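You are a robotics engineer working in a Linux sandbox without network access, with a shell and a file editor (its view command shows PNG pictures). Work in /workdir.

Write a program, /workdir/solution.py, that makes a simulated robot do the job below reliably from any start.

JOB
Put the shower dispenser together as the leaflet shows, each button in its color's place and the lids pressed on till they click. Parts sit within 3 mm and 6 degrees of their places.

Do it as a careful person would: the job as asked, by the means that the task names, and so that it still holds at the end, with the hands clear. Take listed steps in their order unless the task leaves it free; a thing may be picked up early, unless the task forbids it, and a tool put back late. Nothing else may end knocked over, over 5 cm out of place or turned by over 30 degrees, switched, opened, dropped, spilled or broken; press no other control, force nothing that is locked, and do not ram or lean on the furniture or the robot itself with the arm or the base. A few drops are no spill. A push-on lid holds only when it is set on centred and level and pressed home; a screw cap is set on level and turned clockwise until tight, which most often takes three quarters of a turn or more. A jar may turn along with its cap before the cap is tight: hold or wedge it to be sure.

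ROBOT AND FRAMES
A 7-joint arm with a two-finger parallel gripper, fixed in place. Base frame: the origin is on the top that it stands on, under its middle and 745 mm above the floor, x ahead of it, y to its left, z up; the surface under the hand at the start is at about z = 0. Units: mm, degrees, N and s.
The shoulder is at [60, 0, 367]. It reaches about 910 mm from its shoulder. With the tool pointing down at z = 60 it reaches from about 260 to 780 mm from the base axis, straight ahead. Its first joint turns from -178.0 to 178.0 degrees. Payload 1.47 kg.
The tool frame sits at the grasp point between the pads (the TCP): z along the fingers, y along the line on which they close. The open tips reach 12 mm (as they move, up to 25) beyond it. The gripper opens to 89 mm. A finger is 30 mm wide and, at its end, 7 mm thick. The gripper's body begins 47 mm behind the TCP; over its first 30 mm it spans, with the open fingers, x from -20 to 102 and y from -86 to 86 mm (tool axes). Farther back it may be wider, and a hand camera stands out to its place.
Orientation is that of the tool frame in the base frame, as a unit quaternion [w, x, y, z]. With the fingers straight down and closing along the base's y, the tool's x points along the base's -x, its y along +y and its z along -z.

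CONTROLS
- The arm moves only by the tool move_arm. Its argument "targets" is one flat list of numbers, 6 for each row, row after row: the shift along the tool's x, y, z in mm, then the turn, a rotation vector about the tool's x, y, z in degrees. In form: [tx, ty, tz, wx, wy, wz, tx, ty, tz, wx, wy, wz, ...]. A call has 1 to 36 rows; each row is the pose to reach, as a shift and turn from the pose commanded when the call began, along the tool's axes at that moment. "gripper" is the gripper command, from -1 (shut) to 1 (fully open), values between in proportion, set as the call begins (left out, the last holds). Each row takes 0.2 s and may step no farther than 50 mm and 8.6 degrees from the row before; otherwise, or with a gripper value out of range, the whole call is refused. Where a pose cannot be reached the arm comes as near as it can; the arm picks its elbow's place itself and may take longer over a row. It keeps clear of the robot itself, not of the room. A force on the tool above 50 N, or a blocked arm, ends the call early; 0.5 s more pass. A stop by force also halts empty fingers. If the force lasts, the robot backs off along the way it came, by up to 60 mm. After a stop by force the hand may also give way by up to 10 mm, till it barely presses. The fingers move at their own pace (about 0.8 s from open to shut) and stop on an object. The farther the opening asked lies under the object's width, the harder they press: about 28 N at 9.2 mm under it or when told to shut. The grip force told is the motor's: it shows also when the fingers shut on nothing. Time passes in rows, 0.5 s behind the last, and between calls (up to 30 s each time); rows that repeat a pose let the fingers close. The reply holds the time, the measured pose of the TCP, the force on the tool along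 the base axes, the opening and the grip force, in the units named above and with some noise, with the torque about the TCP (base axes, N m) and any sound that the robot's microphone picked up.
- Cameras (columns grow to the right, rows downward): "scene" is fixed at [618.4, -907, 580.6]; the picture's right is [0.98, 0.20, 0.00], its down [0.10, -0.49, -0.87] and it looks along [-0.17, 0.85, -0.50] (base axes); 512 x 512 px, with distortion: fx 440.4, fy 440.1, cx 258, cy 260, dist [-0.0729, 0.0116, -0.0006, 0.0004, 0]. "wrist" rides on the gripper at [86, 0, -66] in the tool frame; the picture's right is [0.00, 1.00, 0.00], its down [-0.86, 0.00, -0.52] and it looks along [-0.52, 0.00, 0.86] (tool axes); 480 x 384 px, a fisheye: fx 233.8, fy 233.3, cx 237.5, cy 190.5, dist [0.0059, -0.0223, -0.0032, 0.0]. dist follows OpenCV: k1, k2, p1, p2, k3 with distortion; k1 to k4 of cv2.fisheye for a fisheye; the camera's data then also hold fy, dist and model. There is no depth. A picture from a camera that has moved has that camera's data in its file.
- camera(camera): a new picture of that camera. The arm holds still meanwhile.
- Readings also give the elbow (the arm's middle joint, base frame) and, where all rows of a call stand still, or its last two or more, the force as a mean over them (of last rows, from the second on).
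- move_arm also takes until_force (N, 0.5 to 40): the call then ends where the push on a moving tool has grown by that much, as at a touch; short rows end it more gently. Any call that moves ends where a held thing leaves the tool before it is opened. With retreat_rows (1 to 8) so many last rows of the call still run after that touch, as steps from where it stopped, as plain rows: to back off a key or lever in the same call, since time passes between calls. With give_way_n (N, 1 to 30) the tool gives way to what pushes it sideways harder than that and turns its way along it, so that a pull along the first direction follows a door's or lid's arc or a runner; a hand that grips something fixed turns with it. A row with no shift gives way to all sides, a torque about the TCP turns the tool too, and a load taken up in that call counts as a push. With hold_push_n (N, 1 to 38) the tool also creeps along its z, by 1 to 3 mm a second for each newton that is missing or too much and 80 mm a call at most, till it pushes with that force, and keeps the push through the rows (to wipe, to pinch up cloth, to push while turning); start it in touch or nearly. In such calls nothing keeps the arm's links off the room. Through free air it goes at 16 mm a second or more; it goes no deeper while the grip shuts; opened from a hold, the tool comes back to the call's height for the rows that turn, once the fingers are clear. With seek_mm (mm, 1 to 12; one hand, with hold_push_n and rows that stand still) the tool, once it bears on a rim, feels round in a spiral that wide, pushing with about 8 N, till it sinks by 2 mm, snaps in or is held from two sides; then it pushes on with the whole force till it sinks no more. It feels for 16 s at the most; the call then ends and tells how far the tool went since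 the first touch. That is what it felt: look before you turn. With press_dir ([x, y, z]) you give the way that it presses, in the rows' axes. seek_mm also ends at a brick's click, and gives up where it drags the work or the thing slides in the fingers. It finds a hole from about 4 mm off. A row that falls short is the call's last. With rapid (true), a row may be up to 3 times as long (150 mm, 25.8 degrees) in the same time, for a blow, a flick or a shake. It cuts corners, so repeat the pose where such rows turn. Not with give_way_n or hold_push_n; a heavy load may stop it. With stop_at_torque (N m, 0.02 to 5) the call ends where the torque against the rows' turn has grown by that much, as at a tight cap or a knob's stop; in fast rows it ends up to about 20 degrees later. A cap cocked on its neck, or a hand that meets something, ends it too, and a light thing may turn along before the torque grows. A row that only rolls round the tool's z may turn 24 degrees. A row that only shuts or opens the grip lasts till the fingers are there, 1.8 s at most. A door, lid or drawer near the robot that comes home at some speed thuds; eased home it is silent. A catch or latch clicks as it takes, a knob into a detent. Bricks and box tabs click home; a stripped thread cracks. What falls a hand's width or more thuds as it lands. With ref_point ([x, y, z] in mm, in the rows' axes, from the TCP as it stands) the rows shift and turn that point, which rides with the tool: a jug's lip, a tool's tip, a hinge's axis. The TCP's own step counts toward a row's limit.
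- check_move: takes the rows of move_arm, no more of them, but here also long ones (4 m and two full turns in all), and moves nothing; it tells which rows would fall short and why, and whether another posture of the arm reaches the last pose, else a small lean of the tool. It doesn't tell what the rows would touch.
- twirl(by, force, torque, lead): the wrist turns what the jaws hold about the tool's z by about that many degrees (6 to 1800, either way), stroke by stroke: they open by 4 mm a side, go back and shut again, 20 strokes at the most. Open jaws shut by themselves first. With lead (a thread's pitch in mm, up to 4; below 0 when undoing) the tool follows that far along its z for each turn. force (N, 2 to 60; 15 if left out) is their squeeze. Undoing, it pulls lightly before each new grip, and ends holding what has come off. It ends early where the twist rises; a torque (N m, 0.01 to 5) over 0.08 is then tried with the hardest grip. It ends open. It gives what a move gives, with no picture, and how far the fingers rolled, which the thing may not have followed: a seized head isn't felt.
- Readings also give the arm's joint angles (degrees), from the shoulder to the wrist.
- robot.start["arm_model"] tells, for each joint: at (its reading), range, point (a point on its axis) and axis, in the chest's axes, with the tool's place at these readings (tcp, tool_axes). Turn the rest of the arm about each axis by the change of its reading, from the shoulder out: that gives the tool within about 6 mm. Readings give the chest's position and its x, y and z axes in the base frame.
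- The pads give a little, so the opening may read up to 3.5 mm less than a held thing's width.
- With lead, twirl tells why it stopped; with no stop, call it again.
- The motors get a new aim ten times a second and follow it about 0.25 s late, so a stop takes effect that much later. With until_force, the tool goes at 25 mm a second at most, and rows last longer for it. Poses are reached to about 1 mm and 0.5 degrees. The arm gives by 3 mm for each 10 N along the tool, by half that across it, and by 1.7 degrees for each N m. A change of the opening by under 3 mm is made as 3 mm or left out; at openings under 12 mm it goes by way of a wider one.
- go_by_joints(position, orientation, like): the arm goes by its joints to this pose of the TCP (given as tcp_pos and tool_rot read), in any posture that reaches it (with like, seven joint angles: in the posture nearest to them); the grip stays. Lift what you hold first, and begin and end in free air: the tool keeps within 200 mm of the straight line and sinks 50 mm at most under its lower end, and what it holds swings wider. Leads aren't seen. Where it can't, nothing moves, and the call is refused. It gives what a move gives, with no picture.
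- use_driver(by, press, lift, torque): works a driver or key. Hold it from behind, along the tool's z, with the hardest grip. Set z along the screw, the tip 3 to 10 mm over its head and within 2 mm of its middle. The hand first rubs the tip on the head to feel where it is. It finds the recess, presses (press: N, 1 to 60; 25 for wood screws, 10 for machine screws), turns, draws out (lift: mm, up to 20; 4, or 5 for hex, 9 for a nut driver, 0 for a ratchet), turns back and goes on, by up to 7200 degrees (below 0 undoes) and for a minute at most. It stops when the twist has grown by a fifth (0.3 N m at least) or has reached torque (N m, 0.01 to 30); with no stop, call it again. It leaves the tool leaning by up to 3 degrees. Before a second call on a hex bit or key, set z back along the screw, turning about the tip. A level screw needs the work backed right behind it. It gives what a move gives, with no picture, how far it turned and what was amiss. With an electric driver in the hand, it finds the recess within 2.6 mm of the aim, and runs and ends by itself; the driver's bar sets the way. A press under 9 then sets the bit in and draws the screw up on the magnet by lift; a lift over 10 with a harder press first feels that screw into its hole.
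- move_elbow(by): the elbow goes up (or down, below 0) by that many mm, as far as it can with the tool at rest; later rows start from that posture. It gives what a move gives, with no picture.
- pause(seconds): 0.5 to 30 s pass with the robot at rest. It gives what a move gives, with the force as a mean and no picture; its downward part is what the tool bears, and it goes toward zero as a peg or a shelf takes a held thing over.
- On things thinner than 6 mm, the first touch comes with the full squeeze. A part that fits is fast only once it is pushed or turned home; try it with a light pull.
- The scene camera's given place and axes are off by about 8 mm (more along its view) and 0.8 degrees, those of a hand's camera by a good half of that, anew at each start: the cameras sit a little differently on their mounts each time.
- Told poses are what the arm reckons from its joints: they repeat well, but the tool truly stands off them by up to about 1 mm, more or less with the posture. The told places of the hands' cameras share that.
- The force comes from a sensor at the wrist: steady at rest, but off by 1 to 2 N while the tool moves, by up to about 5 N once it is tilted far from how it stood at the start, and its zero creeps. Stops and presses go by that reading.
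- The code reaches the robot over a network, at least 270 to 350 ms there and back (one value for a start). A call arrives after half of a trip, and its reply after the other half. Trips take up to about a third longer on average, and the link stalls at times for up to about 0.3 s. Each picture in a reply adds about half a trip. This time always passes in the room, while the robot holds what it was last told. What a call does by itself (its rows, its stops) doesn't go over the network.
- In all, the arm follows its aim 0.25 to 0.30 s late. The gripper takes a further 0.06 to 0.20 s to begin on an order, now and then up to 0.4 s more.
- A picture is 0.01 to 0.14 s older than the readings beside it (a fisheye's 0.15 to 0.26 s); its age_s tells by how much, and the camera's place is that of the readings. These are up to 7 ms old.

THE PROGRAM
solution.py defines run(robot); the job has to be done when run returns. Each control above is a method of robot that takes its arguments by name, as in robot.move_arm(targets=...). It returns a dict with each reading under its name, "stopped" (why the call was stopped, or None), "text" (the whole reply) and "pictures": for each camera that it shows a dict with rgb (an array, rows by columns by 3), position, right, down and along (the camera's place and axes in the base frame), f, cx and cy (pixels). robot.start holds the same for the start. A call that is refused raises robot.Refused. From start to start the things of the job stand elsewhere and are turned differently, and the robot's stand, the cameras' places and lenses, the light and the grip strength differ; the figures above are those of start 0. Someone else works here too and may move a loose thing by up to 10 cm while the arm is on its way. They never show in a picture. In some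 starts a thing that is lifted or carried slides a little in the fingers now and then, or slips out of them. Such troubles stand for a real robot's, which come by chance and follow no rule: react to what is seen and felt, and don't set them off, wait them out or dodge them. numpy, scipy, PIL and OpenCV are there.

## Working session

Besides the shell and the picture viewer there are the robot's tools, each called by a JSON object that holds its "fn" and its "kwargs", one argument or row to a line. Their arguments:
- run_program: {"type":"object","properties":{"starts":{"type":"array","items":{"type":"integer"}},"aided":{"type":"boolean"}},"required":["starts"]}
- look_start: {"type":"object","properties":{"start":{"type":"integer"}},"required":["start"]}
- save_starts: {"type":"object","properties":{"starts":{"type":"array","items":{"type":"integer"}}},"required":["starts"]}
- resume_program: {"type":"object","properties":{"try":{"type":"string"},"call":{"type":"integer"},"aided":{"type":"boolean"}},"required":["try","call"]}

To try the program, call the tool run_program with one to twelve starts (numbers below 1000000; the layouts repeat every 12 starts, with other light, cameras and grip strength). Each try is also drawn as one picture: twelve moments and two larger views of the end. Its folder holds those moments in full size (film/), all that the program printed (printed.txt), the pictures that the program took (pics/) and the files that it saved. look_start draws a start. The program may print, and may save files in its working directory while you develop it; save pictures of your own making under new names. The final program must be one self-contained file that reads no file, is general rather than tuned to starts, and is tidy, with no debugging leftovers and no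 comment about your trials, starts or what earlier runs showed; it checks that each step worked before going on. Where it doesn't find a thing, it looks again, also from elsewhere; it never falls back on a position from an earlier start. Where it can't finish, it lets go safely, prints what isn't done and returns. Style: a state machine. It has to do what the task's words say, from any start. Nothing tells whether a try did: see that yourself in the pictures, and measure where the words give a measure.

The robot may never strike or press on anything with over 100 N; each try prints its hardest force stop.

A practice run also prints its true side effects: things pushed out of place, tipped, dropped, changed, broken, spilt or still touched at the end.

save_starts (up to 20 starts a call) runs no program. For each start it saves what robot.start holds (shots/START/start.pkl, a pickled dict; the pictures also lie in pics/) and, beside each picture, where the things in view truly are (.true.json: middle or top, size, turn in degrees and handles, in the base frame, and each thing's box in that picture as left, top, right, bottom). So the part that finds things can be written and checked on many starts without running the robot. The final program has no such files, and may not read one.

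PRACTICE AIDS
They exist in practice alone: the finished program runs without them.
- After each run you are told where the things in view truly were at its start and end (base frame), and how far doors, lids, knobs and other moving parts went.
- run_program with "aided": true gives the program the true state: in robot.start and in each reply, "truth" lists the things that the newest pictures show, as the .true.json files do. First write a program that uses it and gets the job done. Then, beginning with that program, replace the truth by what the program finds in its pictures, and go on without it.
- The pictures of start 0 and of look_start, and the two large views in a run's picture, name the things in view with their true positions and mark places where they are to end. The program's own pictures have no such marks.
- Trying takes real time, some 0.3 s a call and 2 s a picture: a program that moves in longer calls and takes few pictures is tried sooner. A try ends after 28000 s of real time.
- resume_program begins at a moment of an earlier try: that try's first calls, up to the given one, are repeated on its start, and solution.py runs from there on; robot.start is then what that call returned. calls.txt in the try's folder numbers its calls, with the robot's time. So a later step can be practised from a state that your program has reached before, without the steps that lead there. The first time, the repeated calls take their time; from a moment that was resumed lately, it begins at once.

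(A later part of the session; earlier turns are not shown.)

```bash
cd /workdir && cat src/c_view.py src/d_plan.py src/e_arm.py
```

```text
# ---------------------------------------------------------------- pictures

# The wrist camera in the tool frame; its axes are right, down and along.
WRIST_CAMERA = Pose((86.4, 0.0, -67.0), rot(1, -31.1) @ rot(2, 90))


def finger_reach(opening):
    """How far the fingertips stand beyond the TCP."""
    return np.sqrt(55.0 ** 2 - (opening / 2 - 9) ** 2) - 30


def finger_boxes(opening):
    half, tip = opening / 2, finger_reach(opening)
    right = np.array([[-15.7, 15.7, half, half + 7.2, tip - 46, tip],
                      [-9, 9, half, half + 14, tip - 50, tip - 10],
                      [-16, 16, half - 3, half + 19, tip - 62, tip - 39],
                      [-9, 9, half, half + 32, -90, tip - 50],
                      [-9, 9, half, min(half + 48, 86), -90, tip - 58]])
    left = right[:, [0, 1, 3, 2, 4, 5]] * [1, 1, -1, -1, 1, 1]
    return np.concatenate([right, left])


PALM = np.array([[-20, 32, -51, 51, -100, -47], [-37, 38, -51, 51, -152, -90]], float)
FITTINGS = np.array([[70, 108, -17, 17, -100, -56], [35, 80, -7, 7, -128, -80], [-56, -20, -18, 18, -122, -82]], float)


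class View:
    """A picture with its camera.

    `mount` corrects the told camera pose along its own axes; its seventh number is how many
    pixels a bright area spills over a black one."""

    def __init__(self, picture, opening=None, mount=np.zeros(7)):
        self.rgb = np.asarray(picture["rgb"])
        self.size = np.array(self.rgb.shape[1::-1])
        axes = np.array([picture["right"], picture["down"], picture["along"]], float).T
        self.told = Pose(picture["position"], Rotation.from_matrix(axes).as_matrix())
        self.focal = np.array([picture["f"], picture.get("fy", picture["f"])])
        self.centre = np.array([picture["cx"], picture["cy"]])
        self.dist = np.array(picture.get("dist", np.zeros(5)), float)
        self.fisheye = picture.get("model") == "fisheye"
        self.opening = opening
        self.tool = self.told @ WRIST_CAMERA.inv()
        self.smooth = cv2.GaussianBlur(self.rgb.astype(np.float32), (0, 0), 0.6)
        self.set_mount(mount)

    def set_mount(self, mount):
        self.mount = mount
        self.camera = self.told.nudged(mount[:6])
        self.eye = self.camera.p

    def project(self, points, camera=None):
        local = (camera or self.camera).to_local(points)
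        k, across, depth = self.dist, local[..., :2], local[..., 2]
        if self.fisheye:
            r = norm(across) + 1e-9
            t = np.arctan2(r, depth)
            bent = np.where(t < 1.3, t * np.polyval([k[3], k[2], k[1], k[0], 1], t * t), 9.0)
            return across * (bent / r)[..., None] * self.focal + self.centre
        flat = across / np.maximum(depth, 1e-3)[..., None]
        x, y = flat[..., 0], flat[..., 1]
        r2 = np.minimum(x * x + y * y, 2.0)
        skew = np.stack([2 * k[2] * x * y + k[3] * (r2 + 2 * x * x), k[2] * (r2 + 2 * y * y) + 2 * k[3] * x * y], -1)
        bent = flat * np.polyval([k[4], k[1], k[0], 1], r2)[..., None] + np.clip(skew, -0.1, 0.1)
        return np.clip(bent * self.focal + self.centre, -1e4, 1e4)

    def in_frame(self, pixels, border=3):
        inside = ((pixels > border) & (pixels < self.size - 1 - border)).all(-1)
        return inside & (norm(pixels - self.centre) < 0.51 * self.size[0] - border) if self.fisheye else inside

    def behind_hand(self, points, grow):
        if self.opening is None:
            return np.zeros(len(points), bool)
        hand = np.concatenate([finger_boxes(self.opening), PALM + [0, 4, -4, 4, 0, 4]])
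        return sight_blocked(self.tool.to_local(points), self.tool.to_local(self.eye), hand, grow)

    def sees(self, points, solids=(), grow=3.0):
        """Which points show in the picture, hidden neither by the hand nor by (pose, boxes) pairs."""
        seen = self.in_frame(self.project(points))
        seen[seen] = ~self.behind_hand(points[seen], grow)
        for pose, boxes in solids:
            seen[seen] = ~sight_blocked(pose.to_local(points[seen]), pose.to_local(self.eye), boxes, grow)
        return seen

    def sample(self, image, points):
        return sample(image, self.project(points))

    def chroma(self):
        """Per pixel: warmth (red over blue), lean (magenta over green) and brightness, as logarithms."""
        r, g, b = np.log(cv2.GaussianBlur(self.smooth, (0, 0), 0.6) + 8).transpose(2, 0, 1)
        return np.stack([r - b, r + b - 2 * g, (r + g + b) / 3], -1)

    def lightness(self):
        return np.log(self.smooth + 8).mean(-1)

    def bare(self):
        """The chroma that the bare wooden top would have at each pixel."""
        chroma = self.chroma
        warmth, lean = chroma[..., 0], chroma[..., 1]
        brown = (warmth > 0.3) & (warmth < 1.3) & (lean > -0.15) & (lean < 0.35)
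        if brown.mean() < 0.01:
            return np.broadcast_to(np.float32([0.7, 0.05, 4.4]), chroma.shape)
        typical = np.median(chroma[brown & (warmth >= np.percentile(warmth[brown], 30))], 0)
        expected = np.broadcast_to(typical, chroma.shape)
        for _ in range(3):
            ratio = warmth / expected[..., 0]
            wood = (ratio > 0.72) & (ratio < 1.4) & (np.abs(lean - expected[..., 1]) < 0.15)
            wood = cv2.erode(wood.astype(np.float32), np.ones((5, 5)))
            weight = cv2.blur(cv2.blur(wood, (35, 35)), (35, 35))[..., None]
            total = cv2.blur(cv2.blur(chroma * wood[..., None], (35, 35)), (35, 35))
            expected = (total + 0.02 * typical) / (weight + 0.02)
        return expected

    def foreign(self):
        """Per pixel, from 0 where it shows bare wood to 1 where it shows something else."""
        ratio = self.chroma[..., 0] / self.bare[..., 0]
        _, lean, brightness = (self.chroma - self.bare).transpose(2, 0, 1)
        signs = [(0.85 - ratio) / 0.3, (ratio - 1.3) / 0.3, (np.abs(lean) - 0.12) / 0.15, (brightness - 0.3) / 0.25]
        return np.clip(np.max(signs, 0), 0, 1).astype(np.float32)

    def vivid(self):
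        """Per pixel, from 0 for wood and greys to 1 for a strong colour."""
        warmth, lean = self.chroma[..., 0], self.chroma[..., 1] - self.bare[..., 1]
        signs = [(warmth / self.bare[..., 0] - 1.25) / 0.3, (np.abs(lean) - 0.2) / 0.2, (-warmth - 0.4) / 0.3]
        return np.clip(np.max(signs, 0), 0, 1).astype(np.float32)

    def unlike_wall(self):
        """Per pixel, 1 where it is too green or too blue to show a wall."""
        return ((self.chroma[..., 0] < -0.25) | (self.chroma[..., 1] - self.bare[..., 1] < -0.25)).astype(np.float32)


def sample(image, pixels, how=cv2.INTER_LINEAR):
    """Values of an image at an array of pixel positions."""
    flat = pixels.reshape(-1, 2).astype(np.float32)
    padded = np.concatenate([flat, np.zeros((512 - len(flat) % 512, 2), np.float32)]).reshape(-1, 512, 2)
    values = cv2.remap(image, padded, None, how, borderMode=cv2.BORDER_REPLICATE)
    return values.reshape((-1,) + image.shape[2:])[:len(flat)].reshape(pixels.shape[:-1] + image.shape[2:])


# ---------------------------------------------------------------- kinematics and clearance

SHOULDER = np.array([60.0, 0.0, 367.0])
UPPER_ARM = np.array([52.5, 0.0, 293.0])
FOREARM = np.array([77.5, 0.0, -342.5])
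WRIST_TO_TCP = np.array([76.0, 0.0, -246.8])
JOINT_LOW = np.array([-175.0, -116, -175, -3, -175, -95, -175])
JOINT_HIGH = np.array([175.0, 118, 175, 181, 175, 178, 175])
FLIP = np.diag([1.0, -1.0, -1.0])
LINK_BOXES = [np.array([[-35, 90, -55, 55, 130, 335]], float), np.array([[-45, 120, -55, 55, -385, 50]], float),
              np.array([[-45, 118, -50, 50, -100, 60]], float)]


def tool_axes(heading, lean=0.0):
    """Fingers down, the camera looking towards `heading`; `lean` tips the fingers that way too."""
    return rot(2, heading) @ rot(1, -lean) @ np.diag([-1.0, 1.0, -1.0])


def link_frames(q):
    """Origins and axes of the upper arm, forearm, wrist and tool for rows of joint angles."""
    upper = rot(2, q[:, 0]) @ rot(1, q[:, 1]) @ rot(2, q[:, 2])
    fore = upper @ rot(1, q[:, 3] - 180)
    hand = fore @ rot(2, -q[:, 4]) @ rot(1, q[:, 5])
    elbow = SHOULDER + upper @ UPPER_ARM
    wrist = elbow + fore @ FOREARM
    return [(np.tile(SHOULDER, (len(q), 1)), upper), (elbow, fore), (wrist, hand),
            (wrist + hand @ WRIST_TO_TCP, hand @ rot(2, -q[:, 6]) @ FLIP)]


def tool_at(q):
    origins, axes = link_frames(np.array([q]))[-1]
    return Pose(origins[0], axes[0])


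def postures(tool):
    """Joint angles that reach a tool pose, found for a sweep of the last joint, and how awkward they are."""
    q7 = np.arange(-168.0, 169.0, 3.0)
    hand = tool.R @ FLIP @ rot(2, q7)
    span = tool.p - hand @ WRIST_TO_TCP - SHOULDER
    a, b = norm(UPPER_ARM), norm(FOREARM)
    cosine = (a * a + b * b - norm(span) ** 2) / (2 * a * b)
    q7, hand, span, cosine = (v[np.abs(cosine) < 1] for v in (q7, hand, span, cosine))
    bend = np.degrees(np.arccos(cosine) - np.arcsin(UPPER_ARM[0] / a) - np.arcsin(FOREARM[0] / b))
    fore = rot(1, -bend)
    line = unit(UPPER_ARM + fore @ FOREARM)
    side = np.cross(Y, line)
    span, pitch_axis = unit(span), hand[:, :, 1]
    along = (pitch_axis * span).sum(1)
    across = pitch_axis - along[:, None] * span
    k = -(fore[:, :, 2] * line).sum(1) * along / ((fore[:, :, 2] * side).sum(1) * norm(across) + 1e-9)
    up = unit(Z - span * span[:, 2:])
    found, swivels = [], []
    for sign in (1, -1):
        out = k[:, None] * unit(across) + sign * np.sqrt(np.maximum(1 - k * k, 0))[:, None] * np.cross(span, unit(across))
        upper = np.stack([out, np.cross(span, out), span], -1) @ np.stack([side, np.cross(line, side), line], -2)
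        wrist = np.swapaxes(upper @ fore, 1, 2) @ hand
        q1, q2, q3, q5, q6 = np.degrees([
            np.arctan2(upper[:, 1, 2], upper[:, 0, 2]), np.arccos(np.clip(upper[:, 2, 2], -1, 1)),
            np.arctan2(upper[:, 2, 1], -upper[:, 2, 0]), np.arctan2(wrist[:, 0, 1], wrist[:, 1, 1]),
            np.arctan2(-wrist[:, 2, 0], wrist[:, 2, 2])])
        swivel = np.degrees(np.arccos(np.clip(-(out * up).sum(1), -1, 1)))
        for shoulder in ([q1, q2, q3], [wrap(q1 + 180), -q2, wrap(q3 + 180)]):
            found.append(np.stack([*shoulder, 180 - bend, q5, q6, q7], 1)[np.abs(k) <= 1])
            swivels.append(swivel[np.abs(k) <= 1])
    q, swivel = np.concatenate(found), np.concatenate(swivels)
    room = np.minimum(q - JOINT_LOW, JOINT_HIGH - q)
    cost = ((swivel / 35) ** 2 + (np.maximum(22 - room, 0) ** 2).sum(1) / 150 + (q[:, 2] / 110) ** 2
            + (q[:, 4] / 110) ** 2 + (np.maximum(45 - q[:, 3], 0) / 15) ** 2)
    usable = (room > 4).all(1) & (swivel < 75) & (q[:, 3] > 27)
    order = np.argsort(cost[usable])
    return q[usable][order], cost[usable][order]


def placed_boxes(origins, axes, boxes):
    """Centres, axes and half sizes of boxes that ride on each of several frames."""
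    centres = origins[:, None] + np.einsum("nij,kj->nki", axes, (boxes[:, 0:6:2] + boxes[:, 1:6:2]) / 2)
    halves = np.tile((boxes[:, 1:6:2] - boxes[:, 0:6:2]) / 2, (len(origins), 1))
    return centres.reshape(-1, 3), np.repeat(axes, len(boxes), 0), halves


class Obstacles:
    """Boxes to keep off, from (pose, boxes, margin) triples."""

    FAR = 60.0

    def __init__(self, solids):
        self.solids = list(solids)
        parts = [placed_boxes(pose.p[None], pose.R[None], boxes) for pose, boxes, _ in self.solids]
        self.centres, self.axes, self.halves = (np.concatenate(column) for column in zip(*parts))
        self.margins = np.concatenate([np.full(len(boxes), margin) for _, boxes, margin in self.solids])

    def clearance(self, origins, axes, boxes):
        """For each frame, the least gap (by separating axes) between its boxes and the obstacles."""
        centres, frames, halves = placed_boxes(origins, axes, boxes)
        offset = np.einsum("abi,bij->abj", centres[:, None] - self.centres, self.axes)
        rough = norm(np.maximum(np.abs(offset) - self.halves, 0)) - norm(halves)[:, None] - self.margins
        a, b = np.nonzero(rough < self.FAR)
        t, mine, theirs = offset[a, b], halves[a], self.halves[b]
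        R = np.swapaxes(self.axes[b], 1, 2) @ frames[a]
        own = np.swapaxes(R, 1, 2)
        crosses = np.cross(np.eye(3)[None, :, None], own[:, None]).reshape(-1, 9, 3)
        tests = unit(np.concatenate([np.broadcast_to(np.eye(3), own.shape), own, crosses], 1))
        gaps = np.abs(tests @ t[..., None]) - np.abs(tests) @ theirs[..., None] - np.abs(tests @ R) @ mine[..., None]
        gaps = np.where(norm(tests) > 0.5, gaps[..., 0], -np.inf).max(1) - self.margins[b]
        least = np.full(len(origins), self.FAR)
        np.minimum.at(least, a // len(boxes), gaps)
        return least

    def hand_clearance(self, origins, axes, opening, load=None):
        """The same for the hand at some tool frames; `load` is a held shape and its pose in the tool."""
        least = self.clearance(origins, axes, np.concatenate([finger_boxes(opening), PALM, FITTINGS]))
        if load:
            shape, held = load
            least = np.minimum(least, self.clearance(origins + axes @ held.p, axes @ held.R, shape.bulk))
        return least

    def tool_clearance(self, tools, opening, load=None):
        return self.hand_clearance(np.array([t.p for t in tools]), np.array([t.R for t in tools]), opening, load).min()

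    def link_clearance(self, q):
        frames = link_frames(q)
        return np.min([self.clearance(*frame, boxes) for frame, boxes in zip(frames, LINK_BOXES)], 0)

    def reach(self, tool, near=None):
        """Postures for a tool pose whose links stay clear, one of each family, the easiest first, with costs."""
        q, cost = postures(tool)
        if near is not None and len(q):
            apart = posture_gap(q, near)
            q, cost = q[apart < 50], (cost + (apart / 25) ** 2)[apart < 50]
        if not len(q):
            return []
        clear = self.link_clearance(q)
        cost = np.where(clear > 0, cost + (np.maximum(30 - clear, 0) / 15) ** 2, np.inf)
        found = []
        while cost.min() < np.inf and len(found) < 6:
            best = cost.argmin()
            found.append((q[best], cost[best]))
            cost[np.abs(q - q[best]).max(1) < 100] = np.inf
        return found

    def joint_path(self, start, goal, opening, load, allowed):
        """A free path through `allowed` postures, searched lazily over a map of easy ones, or None."""
        ends = np.array([goal, start])
        hand_margin = min(15.0, self.hand_clearance(*link_frames(ends)[-1], opening, load).min() - 4)
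        link_margin = min(8.0, self.link_clearance(ends).min() - 4)

        def clear(q):
            return ((self.hand_clearance(*link_frames(q)[-1], opening, load) > hand_margin)
                    & (self.link_clearance(q) > link_margin) & allowed(q))

        def free(a, b):
            q = np.linspace(a, b, int(joint_travel(a, b) / 25) + 2)
            return clear(q[(len(q) - 1) % 5::5]).all() and clear(q).all()

        if not allowed(ends).all():
            return None
        if free(start, goal):
            return [start, goal]
        nodes = easy_postures(ends)
        nodes = np.vstack([ends, nodes[clear(nodes)]])
        ahead = joint_travel(nodes, start)
        queue, leads_to, checks = [(0.0, 0.0, 0, 0)], {}, 0
        while queue and checks < 700:
            _, length, node, parent = heapq.heappop(queue)
            if node in leads_to:
                continue
            checks += 1
            if not free(nodes[parent], nodes[node]):
                continue
            leads_to[node] = parent
            if node == 1:
                chain = [node]
                while chain[-1]:
                    chain.append(leads_to[chain[-1]])
                return shortened(list(nodes[chain]), free)
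            steps = joint_travel(nodes[node], nodes) + 60
            for other in {1, *np.argsort(steps)[:25]}:
                heapq.heappush(queue, (length + steps[other] + 1.5 * ahead[other], length + steps[other], other, node))
        return None


def easy_postures(ends, count=400):
    """Random postures with the fingers down: all round the shoulder, and close to some given postures."""
    chance = np.random.default_rng()
    q = chance.uniform([-172, -45, 0, 70, 0, 0, ends[:, 6].min()], [172, 35, 0, 172, 0, 0, ends[:, 6].max()], (count, 7))
    q[:, 2] = chance.normal(0, 30, count)
    down = link_frames(q)[1][1][:, 2]
    q[:, 4], q[:, 5] = np.degrees([np.arctan2(-down[:, 1], down[:, 0]), np.arccos(down[:, 2])])
    close = ends[chance.integers(len(ends), size=count // 2)] + chance.normal(0, [10, 10, 10, 10, 5, 8, 0], (count // 2, 7))
    q = np.vstack([q[np.abs(q[:, 4]) < 80], close])
    return q[((q > JOINT_LOW) & (q < JOINT_HIGH)).all(1)]


def shortened(path, free):
    if len(path) < 3:
        return path
    last = next(k for k in range(len(path) - 1, 0, -1) if k == 1 or free(path[0], path[k]))
    return path[:1] + shortened(path[last:], free)


def posture_gap(q, other):
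    """The largest joint difference; joints 1 and 3 count as one while they line up."""
    step = q - other
    apart = np.abs(step)
    apart[:, 0] = np.abs(step[:, 0] + step[:, 2] * np.cos(np.radians(other[1])))
    apart[:, 2] *= max(abs(np.sin(np.radians(other[1]))), 0.3)
    return apart.max(1)


def joint_travel(start, end):
    """A rough bound in mm on how far the hand moves between two postures."""
    return norm((end - start) * [9, 9, 7, 8, 4, 5, 2])


# ---------------------------------------------------------------- the arm


EVERYWHERE = np.zeros(3), np.inf


def around(point):
    return point * [1, 1, 0], 220.0


class Setback(Exception):
    """A step did not work out; `focus` is the centre and radius of what needs a new look, if anything."""

    def __init__(self, reason, focus=None):
        super().__init__(reason)
        self.focus = focus


class Arm:
    """Moves the robot in the base frame and keeps its latest readings.

    `load` is the held shape with its pose in the tool frame, or None."""

    WIDE = 88.9

    def __init__(self, robot):
        self.robot = robot
        self.mount = np.zeros(7)
        self.load = None
        self.grip_width = 0.0
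        self.take_readings(robot.start)

    def take_readings(self, reply):
        w, x, y, z = reply["tool_rot"]
        self.pose = Pose(reply["tcp_pos"], Rotation.from_quat([x, y, z, w]).as_matrix())
        self.joints = np.array(reply["joint angles"], float)
        self.opening = float(reply["width"])
        self.force = np.array(reply["ft_force"], float)
        self.clicked = bool(re.search("heard:.*(snap|click)", reply["text"]))
        if self.load and self.opening < self.grip_width - 5:
            name, self.load = self.load[0].name, None
            raise Setback(f"the {name} slipped out of the fingers", around(self.pose.p))
        return reply["stopped"]

    def rows(self, target, step):
        twist = self.pose.twist_to(target)
        count = int(np.clip(np.ceil(norm(twist[:3]) / step), 1, 30))
        count = int(max(count, np.ceil(norm(twist[:3]) / 48), np.ceil(norm(twist[3:]) / 8)))
        return [twist * (k + 1) / count for k in range(count)]

    def move(self, target, step=25.0, settle=1, opening=None, **options):
        """A straight move; returns why it was stopped, or None."""
        rows = self.rows(target, step)
        if opening is not None:
            options["gripper"] = float(np.clip(2 * opening / self.WIDE - 1, -1, 1))
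        return self.take_readings(self.robot.move_arm(targets=np.ravel(rows + rows[-1:] * settle).tolist(), **options))

    def reach(self, target, **options):
        """A straight move that has to arrive."""
        stopped = self.move(target, **options)
        distance, angle = self.pose.gap(target)
        if distance > 5 or angle > 3:
            raise Setback(f"the arm fell {distance:.0f} mm short ({stopped})", around(self.pose.p))

    def shift(self, shift):
        """A short step without any turn, after which the force is read at rest."""
        return self.take_readings(self.robot.move_arm(targets=[*(shift @ self.pose.R).tolist(), 0, 0, 0] * 3))

    def set_opening(self, opening):
        self.move(self.pose, settle=4, opening=opening)

    def follow(self, path):
        """Goes along a joint path in legs short enough to stay near their straight lines.

        Returns the posture at which that failed, or None."""
        for start, end in zip(path, path[1:]):
            for q in np.linspace(start, end, self.legs(start, end) + 1)[1:]:
                tool = tool_at(q)
                x, y, z, w = Rotation.from_matrix(tool.R).as_quat().tolist()
                try:
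                    reply = self.robot.go_by_joints(position=tool.p.tolist(), orientation=[w, x, y, z], like=q.tolist())
                except self.robot.Refused:
                    return q
                if self.take_readings(reply) and self.pose.gap(tool)[0] > 5:
                    raise Setback(f"the arm was stopped on its way ({reply['stopped']})", around(self.pose.p))
                if posture_gap(self.joints[None], q)[0] > 12:
                    return q
        return None

    @staticmethod
    def legs(start, end):
        for count in range(1, 8):
            tcp = link_frames(np.linspace(start, end, 2 * count + 1))[-1][0]
            bulge = tcp[1::2] - (tcp[:-1:2] + tcp[2::2]) / 2
            if norm(bulge).max() < 90 and bulge[:, 2].min() > -25:
                break
        return count

    def look(self):
        view = View(self.robot.camera(camera="wrist")["pictures"]["wrist"], self.opening, self.mount)
        self.pose = view.tool
        return view
```

```bash
cd /workdir && cat src/f_table.py src/g_fit.py src/h_find.py
```

```text
# ---------------------------------------------------------------- the table top

BASE = Pose()
SURVEY_HEIGHT = 470.0


class TableMap:
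    """Where the wooden top lies and where things stand on it, gathered from several pictures."""

    CELL, HALF = 5.0, 1100.0

    def __init__(self):
        axis = np.arange(-self.HALF, self.HALF + 1, self.CELL)
        self.shape = (len(axis), len(axis))
        self.points = grid(axis, axis, [2.0])
        self.wood = np.zeros(len(self.points), bool)
        self.open = np.zeros(len(self.points), bool)
        self.frame, self.half = BASE, np.zeros(2)
        self.forget()

    def forget(self):
        """Drops what is known of the things on the top."""
        self.covered = np.ones(len(self.points), np.float32)
        self.looks = np.zeros(len(self.points))

    def add(self, view, solids):
        slant = norm(self.points[:, :2] - view.eye[:2]) / view.eye[2]
        cells = np.flatnonzero(slant < (2.2 if view.fisheye else 5.0))
        cells = cells[view.sees(self.points[cells], solids)]
        self.wood[cells] |= view.sample(view.foreign, self.points[cells]) < 0.3
        self.open[cells] |= view.sample(view.unlike_wall, self.points[cells]) > 0.5
        if view.fisheye:
            cells = cells[slant[cells] < 1.2]
            foreign = view.sample(cv2.dilate(view.foreign, np.ones((3, 3))), self.points[cells])
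            self.covered[cells] = np.minimum(self.covered[cells], foreign)
            self.looks[cells] += 1
        self._outline()

    def _outline(self):
        wood = cv2.morphologyEx(self.wood.reshape(self.shape).astype(np.uint8), cv2.MORPH_OPEN, np.ones((7, 7)))
        _, labels = cv2.connectedComponents(cv2.dilate(wood, np.ones((9, 9))))
        labels = labels.ravel() * wood.ravel()
        near = labels[(norm(self.points) < 700) & (labels > 0)]
        if not len(near):
            return
        top = self.points[labels == np.bincount(near).argmax(), :2]
        _, _, angle = cv2.minAreaRect(top.astype(np.float32))
        local = top @ rot(2, angle)[:2, :2]
        low, high = np.percentile(local, [0.3, 99.7], axis=0)
        self.frame = Pose.flat(0, 0, angle) @ Pose((*(low + high) / 2, 0))
        self.half = (high - low) / 2

    def match(self, inside, outside, free):
        """The pose at which the box `inside` lies best on covered, `free` cells and the box `outside` on wood."""
        known = (self.looks > 0) & (self.inset(self.points) > 0)
        covered = np.where(known, np.where(free, 2 * self.covered - 1, -1), 0).astype(np.float32).reshape(self.shape)
        wood = np.where(known, 1 - self.covered, 0).astype(np.float32).reshape(self.shape)
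        axis = np.arange(-280, 281, self.CELL)
        offsets, best = grid(axis, axis, [1.0]), (-np.inf, None)
        for yaw in range(0, 360, 3):
            core, rim = (box_distance(offsets @ rot(2, yaw), np.array([[*box, 0, 2.0]])) < 0 for box in (inside, outside))
            kernels = [(k / k.sum()).astype(np.float32).reshape(len(axis), -1) for k in (core, rim & ~core)]
            score = (cv2.filter2D(covered, -1, kernels[0]) + 0.5 * cv2.filter2D(wood, -1, kernels[1])).ravel()
            if score.max() > best[0]:
                best = score.max(), Pose.flat(*self.points[score.argmax(), :2], yaw)
        return best[1]

    def inset(self, points):
        """How far points lie inside the table's edges."""
        return (self.half - np.abs(self.frame.to_local(points)[..., :2])).min(-1)

    def walls(self):
        """Boxes beyond the edges: a wall right there, unless the floor or another table was seen past the edge."""
        plate, seen = self.frame.to_local(box_corners(MOUNT[0])), self.frame.to_local(self.points[self.open])
        walls = []
        for axis, sign in itertools.product((0, 1), (-1, 1)):
            beyond = sign * seen[:, axis] - self.half[axis]
            past = (beyond > 100) & (beyond < 200) & (np.abs(seen[:, 1 - axis]) < self.half[1 - axis])
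            if (sign * plate[:, axis]).max() > self.half[axis] - 30:
                limits = [(280, 2000)]
            else:
                limits = [(50, 290), (170, 2000)] if past.sum() * self.CELL ** 2 > 15000 else [(15, 2000)]
            for gap, height in limits:
                box = np.array([-3000.0, 3000, -3000, 3000, -100, height])
                box[2 * axis:2 * axis + 2] = sorted([sign * (self.half[axis] + gap), sign * 3000])
                walls.append(box)
        return np.array(walls)

    def survey_poses(self, focus, radius, solids):
        """Overhead tool poses with the area in mm^2 that each would show of the top not yet seen twice, best first."""
        wanted = (self.looks < 2) & (self.inset(self.points) > 20) & (norm(self.points - focus) < radius)
        points = self.points[wanted & (norm(self.points - SHOULDER * X) < 920)][::23]
        choices = []
        for bearing, reach in itertools.product(range(0, 360, 15), (260, 330, 450, 600, 720)):
            R = tool_axes(bearing + 180, -31.0 if reach > 400 else -18.0)
            eye = SHOULDER * X + rot(2, bearing) @ X * reach + SURVEY_HEIGHT * Z
            tool = Pose(eye - R @ WRIST_CAMERA.p, R)
            sight = (tool @ WRIST_CAMERA).to_local(points)
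            slope = sight[:, :2] / np.maximum(sight[:, 2:], 1)
            slant = norm(points[:, :2] - eye[:2]) / eye[2]
            seen = (slant < 1.0) & (slope[:, 1] > -0.95) & (slope[:, 1] < 0.45)
            for pose, boxes in solids:
                seen[seen] = ~sight_blocked(pose.to_local(points[seen]), pose.to_local(eye), boxes, 3.0)
            if self.inset(eye) > 0:
                choices.append(((1.2 - 0.4 * slant[seen]).sum() * 23 * self.CELL ** 2, tool))
        return sorted(choices, key=lambda choice: -choice[0])


# ---------------------------------------------------------------- fitting shapes to edges

ON_TABLE = np.array([10.0, 10.0, 0.4, 0.15, 0.15, 15.0])
MOUNT_SPREAD = np.array([4.0, 4.0, 7.0, 0.5, 0.5, 0.5, 1.0])
VIEW_SPREAD = np.array([0.3, 0.3, 0.3, 0.05, 0.05, 0.05])
WIDE_REACHES = (8, 6, 4, 3, 2, 1.5)


class Marks:
    """The edges found in a picture, within `reach` pixels of where a shape's own edges should show."""

    def __init__(self, view, shape, pose, reach, solids=()):
        eye = pose.to_local(view.eye)
        points, facing, contour = shape.outline(eye)
        shown = np.flatnonzero(facing)
        shown = shown[~sight_blocked(shape.point[shown], eye, shape.opaque, -0.15)]
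        shown = shown[view.sees(pose.to_world(points[shown]), solids, grow=1.5)]
        pixels = view.project(pose.to_world(points[shown]))
        along = view.project(pose.to_world(points[shown] + shape.tangent[shown])) - pixels
        normal = unit(along)[:, ::-1] * [1, -1]
        keep = (norm(along) > 0.25 * view.focal[0] / norm(points[shown] - eye)) & view.in_frame(pixels, reach + 3)
        keep &= ~self._crowded(pixels, normal, shape.edge[shown], contour[shown])
        self.view, self.index = view, shown[keep]
        self.points, self.normal, self.contour = points[self.index], normal[keep], contour[self.index]
        self.offset, self.strength, self.contrast = self._search(view.smooth, pixels[keep], self.normal, reach)
        self.found = pixels[keep] + self.normal * self.offset[:, None]

    @staticmethod
    def _crowded(pixels, normal, edge, contour):
        """Marks too close beside another edge to be told from it; a contour prevails over a crease."""
        crowded = np.zeros(len(pixels), bool)
        a, b = cKDTree(pixels).query_pairs(5.0, output_type="ndarray").T
        gap = np.abs(((pixels[a] - pixels[b]) * normal[a]).sum(1))
        beside = (edge[a] != edge[b]) & (np.abs((normal[a] * normal[b]).sum(1)) > 0.8) & (gap < 2.5)
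        crowded[a[beside & ~contour[a]]] = crowded[b[beside & ~contour[b]]] = True
        return crowded

    @staticmethod
    def _search(image, pixels, normal, reach):
        steps = np.arange(-reach - 2, reach + 2.01, 0.25)
        line = pixels[:, None] + normal[:, None] * steps[:, None]
        aside = (normal[:, ::-1] * [1, -1])[:, None]
        profile = sum(sample(image, line + k * aside, cv2.INTER_CUBIC) for k in (-1, 0, 1)) / 3
        slope, steps = norm(profile[:, 4:] - profile[:, :-4]), steps[2:-2]
        peaks = (slope[:, 1:-1] >= slope[:, :-2]) & (slope[:, 1:-1] > slope[:, 2:]) & (np.abs(steps[1:-1]) <= reach)
        merit = peaks * slope[:, 1:-1] * np.exp(-1.1 * (steps[1:-1] / reach) ** 2)
        rows, best = np.arange(len(pixels))[:, None], merit.argmax(1)[:, None] + 1
        window = np.clip(best + np.arange(-5, 6), 0, len(steps) - 1)
        weight = np.maximum(slope[rows, window] - 0.5 * slope[rows, best], 0) + 1e-9
        sides = profile[rows, np.clip(best + [-5, 9], 0, len(steps) + 3)].mean(-1) + 10
        strength = slope[rows, best][:, 0] / (sides.mean(1) + 30) * (merit.max(1) > 0)
        return (weight * steps[window]).sum(1) / weight.sum(1), strength, (sides[:, 1] - sides[:, 0]) / sides.sum(1)

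    @property
    def weight(self):
        return np.clip((self.strength - 0.04) / 0.2, 0, 1)

    @property
    def agreement(self):
        """Per mark, from 0 to 1: how clearly an edge shows right where it should."""
        miss = self.offset + self.view.mount[6] * self.contrast
        return np.clip((self.strength - 0.03) / 0.09, 0, 1) * np.exp(-0.5 * (miss / 0.9) ** 2)

    def linearise(self, pose, camera, spill):
        """Residuals in pixels, their gradients by the marks' places, and those places."""
        world = pose.to_world(self.points)
        moved = self.view.project(world[:, None] + np.vstack([np.zeros(3), 0.1 * np.eye(3)]), camera)
        across = ((moved - self.found[:, None]) * self.normal[:, None]).sum(-1)
        return across[:, 0] - spill * self.contrast, (across[:, 1:] - across[:, :1]) / 0.1, world


def twist_gradient(gradient, world, frame):
    """Gradients by a shift and a turn of points along the axes of a frame."""
    local = gradient @ frame.R
    return np.hstack([local, np.radians(np.cross(frame.to_local(world), local))])


def agreement(shape, pose, views, solids=()):
    """The share of a shape's visible contours that show in the pictures, and how many marks there are."""
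    marks = [Marks(view, shape, pose, 2.0, solids) for view in views]
    values = np.concatenate([m.agreement[m.contour] for m in marks])
    return values.sum() / (len(values) + 3), len(values)


def fit(shape, pose, views, solids=(), spread=ON_TABLE, frame=None, reaches=(4, 3, 2, 1.5), calibrate=False):
    """The pose that lays a shape's edges best on those in the pictures.

    It may shift and turn along the axes of `frame` by about `spread`. With `calibrate` the
    camera's mount is fitted too, and set in the views."""
    frame = frame or Pose(pose.to_world(shape.middle) * [1, 1, 0])
    relative, mount = frame.inv() @ pose, views[0].mount
    prior = np.concatenate([np.zeros(6), mount * (not calibrate), np.zeros(6 * len(views))])
    spreads = np.concatenate([spread, MOUNT_SPREAD if calibrate else [1e-3] * 6 + [0.2],
                              np.tile(VIEW_SPREAD if len(views) > 1 else [1e-3] * 6, len(views))])
    x = np.concatenate([np.zeros(6), mount, np.zeros(6 * len(views))])
    for reach in reaches:
        marks = [Marks(view, shape, frame.nudged(x[:6]) @ relative, reach, solids) for view in views]
        for _ in range(3):
            moved = frame.nudged(x[:6])
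            matrix, vector = np.diag(spreads ** -2.0), (x - prior) / spreads ** 2
            for k, mark in enumerate(marks):
                columns = np.r_[0:13, 13 + 6 * k:19 + 6 * k]
                camera = mark.view.told.nudged(x[6:12]).nudged(x[columns[13:]])
                residual, gradient, world = mark.linearise(moved @ relative, camera, x[12])
                by_camera = -twist_gradient(gradient, world, camera)
                J = np.hstack([twist_gradient(gradient, world, moved), by_camera, -mark.contrast[:, None], by_camera])
                weight = mark.weight / (1 + (residual / (0.4 * reach)) ** 2) ** 2
                matrix[np.ix_(columns, columns)] += J.T @ (J * weight[:, None])
                vector[columns] += J.T @ (weight * residual)
            x = x - np.linalg.solve(matrix, vector)
        if calibrate:
            for view in views:
                view.set_mount(x[6:13])
    return frame.nudged(x[:6]) @ relative


# ---------------------------------------------------------------- finding things

KIT = (PUMP, BUTTON, CHAMBER, LID)


def clearest(views, point, solids, count):
    """The pictures that show a point on the table from nearest by."""
    around = point + grid([-25, 25], [-25, 25], [15])
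    showing = [view for view in views if view.sees(around, solids).mean() > 0.7]
    return sorted(showing, key=lambda view: norm((view.eye - point) * [1.5, 1.5, 1]))[:count]


class Patch:
    """A picture laid flat around a spot on the table, to try silhouettes on."""

    CELL, LEVEL, SIZE, SLIDE = 1.5, 20.0, 200, 16

    def __init__(self, view, spot, solids):
        self.eye, self.spot = view.eye, spot
        axis = (np.arange(self.SIZE) - self.SIZE / 2) * self.CELL
        points = grid(axis, axis, [self.LEVEL]) + [*spot[:2], 0]
        seen = view.sees(points[::2], solids, grow=1.0).repeat(2)
        foreign, vivid = view.sample(view.foreign, points), view.sample(view.vivid, points)
        self.evidence = [(np.where(seen, value - 0.6, -0.03)).astype(np.float32).reshape(self.SIZE, -1)
                         for value in (foreign - vivid, 0.55 * foreign + 0.45 * vivid - 0.35 * (foreign - vivid))]

    def scores(self, shape, pose):
        """The area in mm^2 that speaks for the shape's silhouette, for small shifts of the pose."""
        corners = pose.to_world(shape.corners)
        flat = self.eye[:2] + (corners - self.eye)[:, :2] * (self.LEVEL - self.eye[2]) / (corners[:, 2:] - self.eye[2])
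        pixels = np.clip((flat - self.spot[:2]) / self.CELL + self.SIZE / 2, self.SLIDE, self.SIZE - self.SLIDE - 2)
        low, high = pixels.min(0).astype(int), pixels.max(0).astype(int) + 2
        mask = np.zeros(high - low, np.float32)
        for box in ((pixels - low)[:, ::-1] * 16).astype(np.int32).reshape(-1, 8, 2):
            cv2.fillConvexPoly(mask, cv2.convexHull(box), 1.0, cv2.LINE_4, 4)
        (r0, c0), (r1, c1) = low - self.SLIDE, high + self.SLIDE
        return cv2.matchTemplate(self.evidence[shape is BUTTON][r0:r1, c0:c1], mask, cv2.TM_CCORR) * self.CELL ** 2


def guesses(patches, shape, rest):
    """The best poses of a shape in one of its rests, one for each quarter turn, with their scores."""
    found, spot = [], patches[0].spot
    for yaw in range(0, 360 // (shape.symmetry if rest == 0 else 1), 10):
        pose = shape.resting(rest, spot[0], spot[1], yaw)
        scores = sum(patch.scores(shape, pose) for patch in patches) / len(patches)
        shift = (np.array(np.unravel_index(scores.argmax(), scores.shape)) - Patch.SLIDE) * Patch.CELL
        found.append((float(scores.max()), pose.shifted([*shift, 0])))
    best = int(np.argmax([score for score, _ in found]))
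    quarters = [[found[(best + quarter + k) % len(found)] for k in (-1, 0, 1)] for quarter in range(0, len(found), 9)]
    return [max(quarter, key=lambda guess: guess[0]) for quarter in quarters]


def hue(pairs):
    """The direction of the strong colour at some points, from (view, points) pairs; None if there is none."""
    weights = np.concatenate([view.sample(view.vivid, points) for view, points in pairs])
    chroma = np.concatenate([view.sample(view.chroma, points)[:, :2] for view, points in pairs])
    return unit(weights @ (chroma - [0.15, 0])) if weights.mean() > 0.1 else None


def detail(shape, pose, views, solids=()):
    """How well the shape's light and dark marks show where they should; below 0 if they are missing."""
    total = 0.0
    for view, (normal, inner, outer, sign) in itertools.product(views, shape.signs):
        sight = pose.to_local(view.eye) - inner.mean(0)
        points = np.vstack([inner, outer])
        seen = view.sees(pose.to_world(points), solids, grow=1.0)
        if unit(sight) @ normal < 0.2 or seen[:len(inner)].mean() < 0.7 or seen[len(inner):].mean() < 0.45:
            continue
        light = view.sample(view.lightness, pose.to_world(points))
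        step = light[:len(inner)][seen[:len(inner)]].mean() - light[len(inner):][seen[len(inner):]].mean()
        total += np.clip((step * sign - 0.07) / 0.1, -1, 1) * min(unit(sight) @ normal * 300 / norm(sight), 1)
    return total


class Part:
    def __init__(self, shape, pose, hue=None):
        self.shape, self.pose, self.hue = shape, pose, hue

    @property
    def spot(self):
        return self.pose.to_world(self.shape.middle) * [1, 1, 0]


def recognise(spot, views, solids, shapes=KIT):
    """The part that lies near a spot on the table, or None."""
    views = clearest(views, spot, solids, 3)
    if not views:
        return None
    patches = [Patch(view, spot, solids) for view in views]
    around = spot + grid(np.linspace(-20, 20, 9), np.linspace(-20, 20, 9), [10])
    vivid = np.mean([view.sample(view.vivid, around) for view in views])
    shapes = [shape for shape in shapes if (vivid > 0.02 if shape is BUTTON else vivid < 0.25)]
    trials = [(score * (1.0 if rest == 0 else 0.9), shape, rest, pose) for shape in shapes
              for rest in range(len(shape.rests)) for score, pose in guesses(patches, shape, rest)]
    trials.sort(key=lambda trial: -trial[0])
    best = (0.0, None)
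    for _, shape, rest, pose in [trial for trial in trials[:12] if trial[0] > max(0.7 * trials[0][0], 100)]:
        pose = fit(shape, pose, views, solids, reaches=(3, 2, 1.5))
        area = np.mean([patch.scores(shape, pose)[Patch.SLIDE, Patch.SLIDE] for patch in patches])
        share = agreement(shape, pose, views, solids)[0]
        merit = area * (1.0 + share + 0.15 * detail(shape, pose, views, solids) / len(views)) * (1.0 if rest == 0 else 0.9)
        if share > 0.35 and area > 0.1 * shape.radius ** 2 and merit > best[0]:
            best = merit, Part(shape, pose)
    part = best[1]
    if part and part.shape is BUTTON:
        inside = part.pose.to_world(grid(np.linspace(-18, 18, 7), [-4, 4], [6, 15, 24]))
        part.hue = hue([(view, inside) for view in views])
        return None if part.hue is None else part
    return part
```

```bash
cd /workdir && cat src/i_grasp.py src/j_scene.py
```

```text
# ---------------------------------------------------------------- grasps

CARRY_HEIGHT = 112.0
# Leans of the fingers in degrees, each with how far the tips reach past the middle of the gripped faces.
LEANS = [(lean, 8) for lean in range(-60, 61, 15)] + [(-45, -3), (45, -3)]


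class Grasp:
    """A way to hold a shape: the tool's pose in the shape's frame and the width between the pads."""

    def __init__(self, shape, tool, width):
        self.shape, self.tool, self.width = shape, tool, width
        self.load = shape, tool.inv()

    @property
    def seats(self):
        """Whether the part can go into its seat in this grasp."""
        return self.tool.R[2, 2] < -0.8 and (abs(self.tool.R[0, 1]) > 0.9 or self.shape in (CHAMBER, LID))


def grasps(shape, pose):
    """Grasps on a shape as it lies, from above and leaning about the line on which the fingers close."""
    for axis, box in shape.grips:
        if abs(pose.R[2, axis]) > 0.2:
            continue
        corners = pose.to_world(box_corners(box))
        width, top = box[2 * axis + 1] - box[2 * axis], corners[:, 2].max()
        for sign, (lean, beyond) in itertools.product((1, -1), LEANS):
            closing = sign * pose.R[:, axis]
            down = unit(closing * closing[2] - Z)
            R = np.stack([np.cross(closing, down), closing, down], 1) @ rot(1, lean)
            tips = corners.mean(0)
            tips[2] = max(top - shape.depth, min(corners[:, 2].min(), 4.0), 4 + 15.7 * abs(R[2, 0]))
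            tips += R[:, 2] * [beyond, beyond, 0]
            tool = Pose(tips - R[:, 2] * finger_reach(width), R)
            yield Grasp(shape, pose.inv() @ tool, width)


class Access:
    """A straight way in to a tool pose, from a hover pose that the arm can travel to."""

    def __init__(self, tool, hover, opening, goals, cost):
        self.tool, self.hover, self.opening, self.goals, self.cost = tool, hover, opening, goals, cost
        self.upright = norm(hover.p[:2] - tool.p[:2]) < 1


def lowest_point(tool, opening, load):
    boxes = [(tool, box) for box in [*finger_boxes(opening), *FITTINGS]]
    if load:
        boxes += [(tool @ load[1], box) for box in load[0].bulk]
    return min(frame.to_world(box_corners(box))[:, 2].min() for frame, box in boxes)


def access(pose, grasp, obstacles, travel, seat=None):
    """The best way to bring the hand to a grasp on a part at some pose and away again, or None.

    The hover pose is clear of the `travel` obstacles. Into a seat, the way is straight down."""
    tool = pose @ grasp.tool
    rise = CARRY_HEIGHT + 8 - lowest_point(tool, grasp.width, grasp.load)
    rise = max(rise, seat.entry + 40, 140 - pose.p[2]) if seat else rise
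    for gap in (16.0, 10.0, 6.0):
        opening = min(grasp.width + gap, Arm.WIDE)
        room = min(obstacles.tool_clearance([tool], width) for width in (opening, grasp.width))
        if room > 0:
            break
    else:
        return None
    inner = obstacles.reach(tool)
    if not inner:
        return None
    best = None
    for way in [Z, tool.R[:, 2] / tool.R[2, 2]] if tool.R[2, 2] > -0.99 and not seat else [Z]:
        line = [tool.shifted(way * height) for height in np.linspace(0, rise, 12)]
        if obstacles.tool_clearance(line, opening) < 0:
            continue
        if not seat and obstacles.tool_clearance(line[1:], grasp.width, grasp.load) < -2:
            continue
        if travel.tool_clearance(line[-1:], opening, grasp.load) < 2:
            continue
        goals = [(outer[0][0], (cost + outer[0][1]) / 2) for q, cost in inner for outer in [travel.reach(line[-1], q)] if outer]
        if goals:
            goals.sort(key=lambda goal: goal[1])
            cost = goals[0][1] + (16 - gap) / 5 + max(6 - room, 0) / 3 + (np.arccos(np.clip(-tool.R[2, 2], -1, 1)) / 0.45) ** 2
            if best is None or cost < best.cost:
                best = Access(tool, line[-1], opening, goals, cost)
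    return best


class Planner:
    """Chooses grasps, and resting places for changing a grasp, in a scene."""

    REGRASP_COST = 7.0

    def __init__(self, scene, part, margin):
        self.scene, self.part, self.shape = scene, part, part.shape
        self.near = scene.obstacles(part, margin=margin)
        self.travel = scene.obstacles(part, CARRY_HEIGHT, margin)

    def picks(self, pose):
        """The grasps within reach on the part at some pose, with their ways in, the easiest first."""
        found = [(grasp, access(pose, grasp, self.near, self.travel)) for grasp in grasps(self.shape, pose)]
        return sorted([pair for pair in found if pair[1]], key=lambda pair: pair[1].cost)

    def seating(self, grasp, seat):
        """The best way into a seat with a grasp, as the seated pose and its access, or None."""
        found = []
        for quarter in range(self.shape.symmetry if grasp.seats else 0):
            pose = self.scene.stand @ seat.local @ Pose.flat(0, 0, 90 * quarter)
            way = access(pose, grasp, self.near, self.travel, seat)
            if way:
                way.cost += 1.0 + way.tool.R[:, 0] @ self.scene.stand.R[:, 1]
                found.append((pose, way))
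        return min(found, key=lambda pair: pair[1].cost, default=None)

    def direct(self, pose, seats, picks=None):
        """Ways to take the part from a pose straight to a seat: cost, grasp, way in and seat."""
        found = []
        for grasp, way in [pair for pair in (self.picks(pose) if picks is None else picks) if pair[0].seats][:5]:
            options = [(self.seating(grasp, seat), seat) for seat in seats]
            found += [(way.cost + option[1].cost, grasp, way, seat) for option, seat in options if option]
        return sorted(found, key=lambda plan: plan[0])

    def clearings(self):
        """A few well separated spots with room around them, in easy reach."""
        table = self.scene.table
        spots = grid(np.arange(-400, 700, 20), np.arange(-640, 641, 20), [25.0])
        reach, bearing = norm(spots[:, :2] - SHOULDER[:2]), np.arctan2(spots[:, 1], spots[:, 0] - SHOULDER[0])
        spots = spots[(reach > 270) & (reach < 590) & (np.abs(bearing) < 1.85) & (table.inset(spots) > 110)]
        room = np.min([box_distance(pose.to_local(spots), boxes) - (50 if boxes[:, 5].max() > 100 else 0)
                       for pose, boxes in self.scene.fixtures() + self.scene.others(self.part)], 0)
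        merit = np.where(room > 50, np.minimum(room, 130) - 0.04 * norm(spots - self.scene.stand.p), -np.inf)
        found = []
        while len(found) < 3 and merit.max(initial=-np.inf) > -np.inf:
            found.append(spots[merit.argmax()])
            merit[norm(spots - found[-1]) < 120] = -np.inf
        return found

    def staging(self, grasp, seats):
        """Where to set the part down from a grasp so that it is nearest to going in: cost, pose and access."""
        upright = sorted(range(len(self.shape.rests)), key=lambda rest: -round(self.shape.rests[rest][2, 2]))
        for rest in upright:
            R = self.shape.rests[rest] @ grasp.tool.R
            if abs(R[2, 1]) > 0.1 or R[2, 2] > -0.45:
                continue
            for spot in self.clearings():
                poses = [self.shape.resting(rest, spot[0], spot[1], yaw) for yaw in range(0, 360, 45)]
                ways = [(pose, access(pose, grasp, self.near, self.travel)) for pose in poses]
                for pose, way in sorted([pair for pair in ways if pair[1]], key=lambda pair: pair[1].cost)[:4]:
                    onward = self.direct(pose, seats) if rest == 0 and seats else []
                    if onward or rest or not seats:
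                        turns = 1 - round(self.shape.rests[rest][2, 2])
                        return way.cost + self.REGRASP_COST * (1 + 3 * turns) + (onward[0][0] if onward else 0), pose, way
        return None

    def plans(self, seats):
        """Ways to begin with the part, the best first: cost, grasp, way in, and a seat or None for a regrasp."""
        picks = self.picks(self.part.pose)
        found = self.direct(self.part.pose, seats, picks)
        if not found or found[0][0] > self.REGRASP_COST + 3:
            for grasp, way in picks[:3] if self.part.pose.R[2, 2] > 0.9 else picks:
                staged = self.staging(grasp, seats)
                found += [(way.cost + staged[0], grasp, way, None)] if staged else []
        return sorted(found, key=lambda plan: plan[0])


# ---------------------------------------------------------------- what is where

ON_STAND = np.array([1.5, 1.5, 2.0, 1.0, 1.0, 2.0])
GROUND = np.array([[-3000, 3000, -3000, 3000, -100, 0]], float)


class Seat:
    """A part's place on the stand. The part first meets its guides `entry` mm above it.

    It is pushed home with `press` N at most, and lowered no farther than to `stop` mm above it."""

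    def __init__(self, shape, bay, y, z, entry, press, stop):
        self.shape, self.bay, self.entry, self.press, self.stop = shape, bay, entry, press, stop
        self.local = Pose((BAYS[bay], y, z))
        self.hue = None
        self.filled = False

    def takes(self, part, seats):
        if part.shape is not self.shape or part.hue is None:
            return part.shape is self.shape
        return self is max((seat for seat in seats if seat.hue is not None), key=lambda seat: seat.hue @ part.hue)

    def __str__(self):
        return f"{('left', 'middle', 'right')[self.bay]} {self.shape.name}"


class Scene:
    """The table, the stand with its seats in the leaflet's order, the leaflet and the loose parts."""

    def __init__(self):
        self.table = TableMap()
        self.views = []
        self.stand = self.leaflet = None
        self.loose = []
        self.seats = [Seat(shape, bay, *place) for shape, *place in (
            (PUMP, SEAT_Y, SEAT_Z, 6.0, 6.0, -5.0),
            (BUTTON, SEAT_Y - 48.0, SEAT_Z + 6.6, 22.7, 1.5, 3.0),
            (CHAMBER, SEAT_Y, SEAT_Z + 34, 36.0, 8.0, -5.0),
            (LID, SEAT_Y, SEAT_Z + 117.2, 6.8, 26.0, -5.0)) for bay in range(3)]

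    @property
    def easel(self):
        return self.leaflet @ LEAFLET_ON_EASEL.inv()

    def built(self):
        return [(self.stand @ seat.local, seat.shape.bulk) for seat in self.seats if seat.filled]

    def fixtures(self):
        solids = [(BASE, MOUNT)]
        if self.leaflet:
            solids += [(self.leaflet, LEAFLET.bulk), (self.easel, EASEL)]
        return solids + ([(self.stand, STAND.bulk), *self.built()] if self.stand else [])

    def others(self, part=None):
        return [(other.pose, other.shape.bulk) for other in self.loose if other is not part]

    def obstacles(self, without=None, floor=1.0, margin=1.5):
        """Everything but one loose part; until the leaflet and the stand are found, all under their height."""
        solids = [(BASE, GROUND, floor if self.leaflet and self.stand else 290.0)]
        solids += [(pose, boxes, margin) for pose, boxes in self.fixtures() + self.others(without)]
        return Obstacles(solids + [(self.table.frame, self.table.walls(), 0.0)])

    def seats_for(self, part):
        return [seat for seat in self.seats if not seat.filled and seat.takes(part, self.seats)]

    def stand_unmoved(self):
        views = [view for view in self.views if view.sees(self.stand.to_world(STAND.corners)).mean() > 0.6]
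        return not views or agreement(STAND, self.stand, views, self.built())[0] > 0.4

    def seated(self, seat, view):
        """Whether a picture shows a part sitting in a seat."""
        target = self.stand @ seat.local
        solids = [(self.stand, STAND.opaque[:3])] + [(self.stand @ other.local, other.shape.opaque) for other in self.seats
                                                     if other.filled and other is not seat]
        pose = fit(seat.shape, target, [view], solids, spread=ON_STAND, frame=target)
        distance, angle = target.gap(pose)
        return agreement(seat.shape, pose, [view], solids)[0] > 0.42 and distance < 4 and angle < 5

    def missing(self):
        """How many parts are still needed but not known to lie anywhere."""
        free = [seat for seat in self.seats if not seat.filled]
        for part in self.loose:
            free = [seat for seat in free if seat is not next((s for s in free if s.takes(part, self.seats)), None)]
        return len(free)

    def add(self, view):
        self.views.append(view)
        self.table.add(view, self.fixtures())

    def redraw(self, mount):
        self.table.forget()
        for view in self.views:
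            view.set_mount(mount)
            self.table.add(view, self.fixtures())

    def footprint(self, pose, boxes, margin):
        near = np.flatnonzero(norm(self.table.points - pose.p) < 400)
        heights = np.array([[0, 0, 0], [0, 0, 15], [0, 0, 30]])
        covered = np.zeros(len(self.table.points), bool)
        covered[near] = box_distance(pose.to_local(self.table.points[near, None] + heights), boxes).min(1) < margin
        return covered

    def find_leaflet(self):
        free = np.ones(len(self.table.points), bool)
        pose = self.table.match([-205, 205, 0, 130], [-235, 235, -30, 60], free) @ LEAFLET_ON_EASEL
        pose = fit(LEAFLET, pose, self.views, self.fixtures(), reaches=(10, 8, 6, 4, 3, 2))
        self.leaflet = pose if agreement(LEAFLET, pose, self.views, self.fixtures())[0] > 0.3 else None
        return self.leaflet

    def find_stand(self, calibrate):
        """Finds the stand in the overviews, either way round."""
        self.stand, mount = None, self.views[0].mount
        free = ~self.footprint(self.easel, np.array([[-215, 215, 0, 300, 0, 10.0]]), 5)
        rough, best = self.table.match([-120, 120, -65, 65], [-140, 140, -85, 85], free), (0.35, None, mount)
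        for yaw in (0, 180):
            pose = rough @ Pose.flat(0, 0, yaw)
            for _ in range(2):
                pose = fit(STAND, pose, self.views, self.fixtures(), reaches=WIDE_REACHES, calibrate=calibrate)
            built = [(pose @ seat.local, seat.shape.bulk) for seat in self.seats if seat.filled]
            share = agreement(STAND, pose, self.views, self.fixtures() + built)[0]
            best = max(best, (share, pose, self.views[0].mount), key=lambda trial: trial[0])
            for view in self.views:
                view.set_mount(mount)
        _, self.stand, mount = best
        self.redraw(mount)
        return self.stand

    def read_leaflet(self, views):
        """Takes the buttons' colours, from left to right, from the leaflet's plan view."""
        bars = [self.leaflet.to_world(grid(x + np.linspace(-14, 14, 15), [0], np.linspace(34, 54, 11))) for x in PLAN_BARS]
        solids = [solid for solid in self.fixtures() if solid[1] is not EASEL and solid[0] is not self.leaflet]
        views = [view for view in views if view.sees(np.vstack(bars), solids).all()
                 and unit(self.leaflet.to_local(view.eye))[1] < -0.3]
        for view in sorted(views, key=lambda view: norm(view.eye - bars[1][0])):
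            hues = [hue([(view, bar)]) for bar in bars]
            if all(h is not None for h in hues) and all(a @ b < 0.8 for a, b in itertools.combinations(hues, 2)):
                for seat in self.seats:
                    seat.hue = hues[seat.bay] if seat.shape is BUTTON else None
                return True
        return False

    def find_parts(self, focus, radius):
        """Makes out the loose parts anew around a focus, and wherever else the top is covered by something unknown."""
        table = self.table
        cells = [norm(table.points - part.spot).argmin() for part in self.loose]
        self.loose = [part for part, cell in zip(self.loose, cells) if not table.looks[cell]
                      or table.covered[cell] > 0.5 and (norm(part.spot - focus) > radius or table.looks[cell] < 2)]
        unknown = (table.covered > 0.5) & (table.looks > 0) & (table.inset(table.points) > 12)
        unknown &= ~self.footprint(self.stand, STAND.bulk[:1], 8) & ~self.footprint(self.easel, EASEL[:1], 8)
        for pose, boxes in self.others():
            unknown &= ~self.footprint(pose, boxes, 14)
        for _ in range(30):
            thickness = cv2.distanceTransform(unknown.reshape(table.shape).astype(np.uint8), cv2.DIST_L2, 5)
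            thickness = cv2.blur(thickness, (3, 3)).ravel() * unknown
            if thickness.max() < 1.0 or not self.missing():
                break
            spot = table.points[thickness.argmax()]
            part = recognise(spot, self.views, self.fixtures() + self.others())
            unknown &= norm(table.points - spot) > 18
            before = self.missing()
            if part and self.obstacles(floor=-50).clearance(part.pose.p[None], part.pose.R[None], part.shape.bulk)[0] > -6:
                self.loose.append(part)
                unknown &= ~self.footprint(part.pose, part.shape.bulk, 14)
                if self.missing() == before:
                    self.loose.pop()
```

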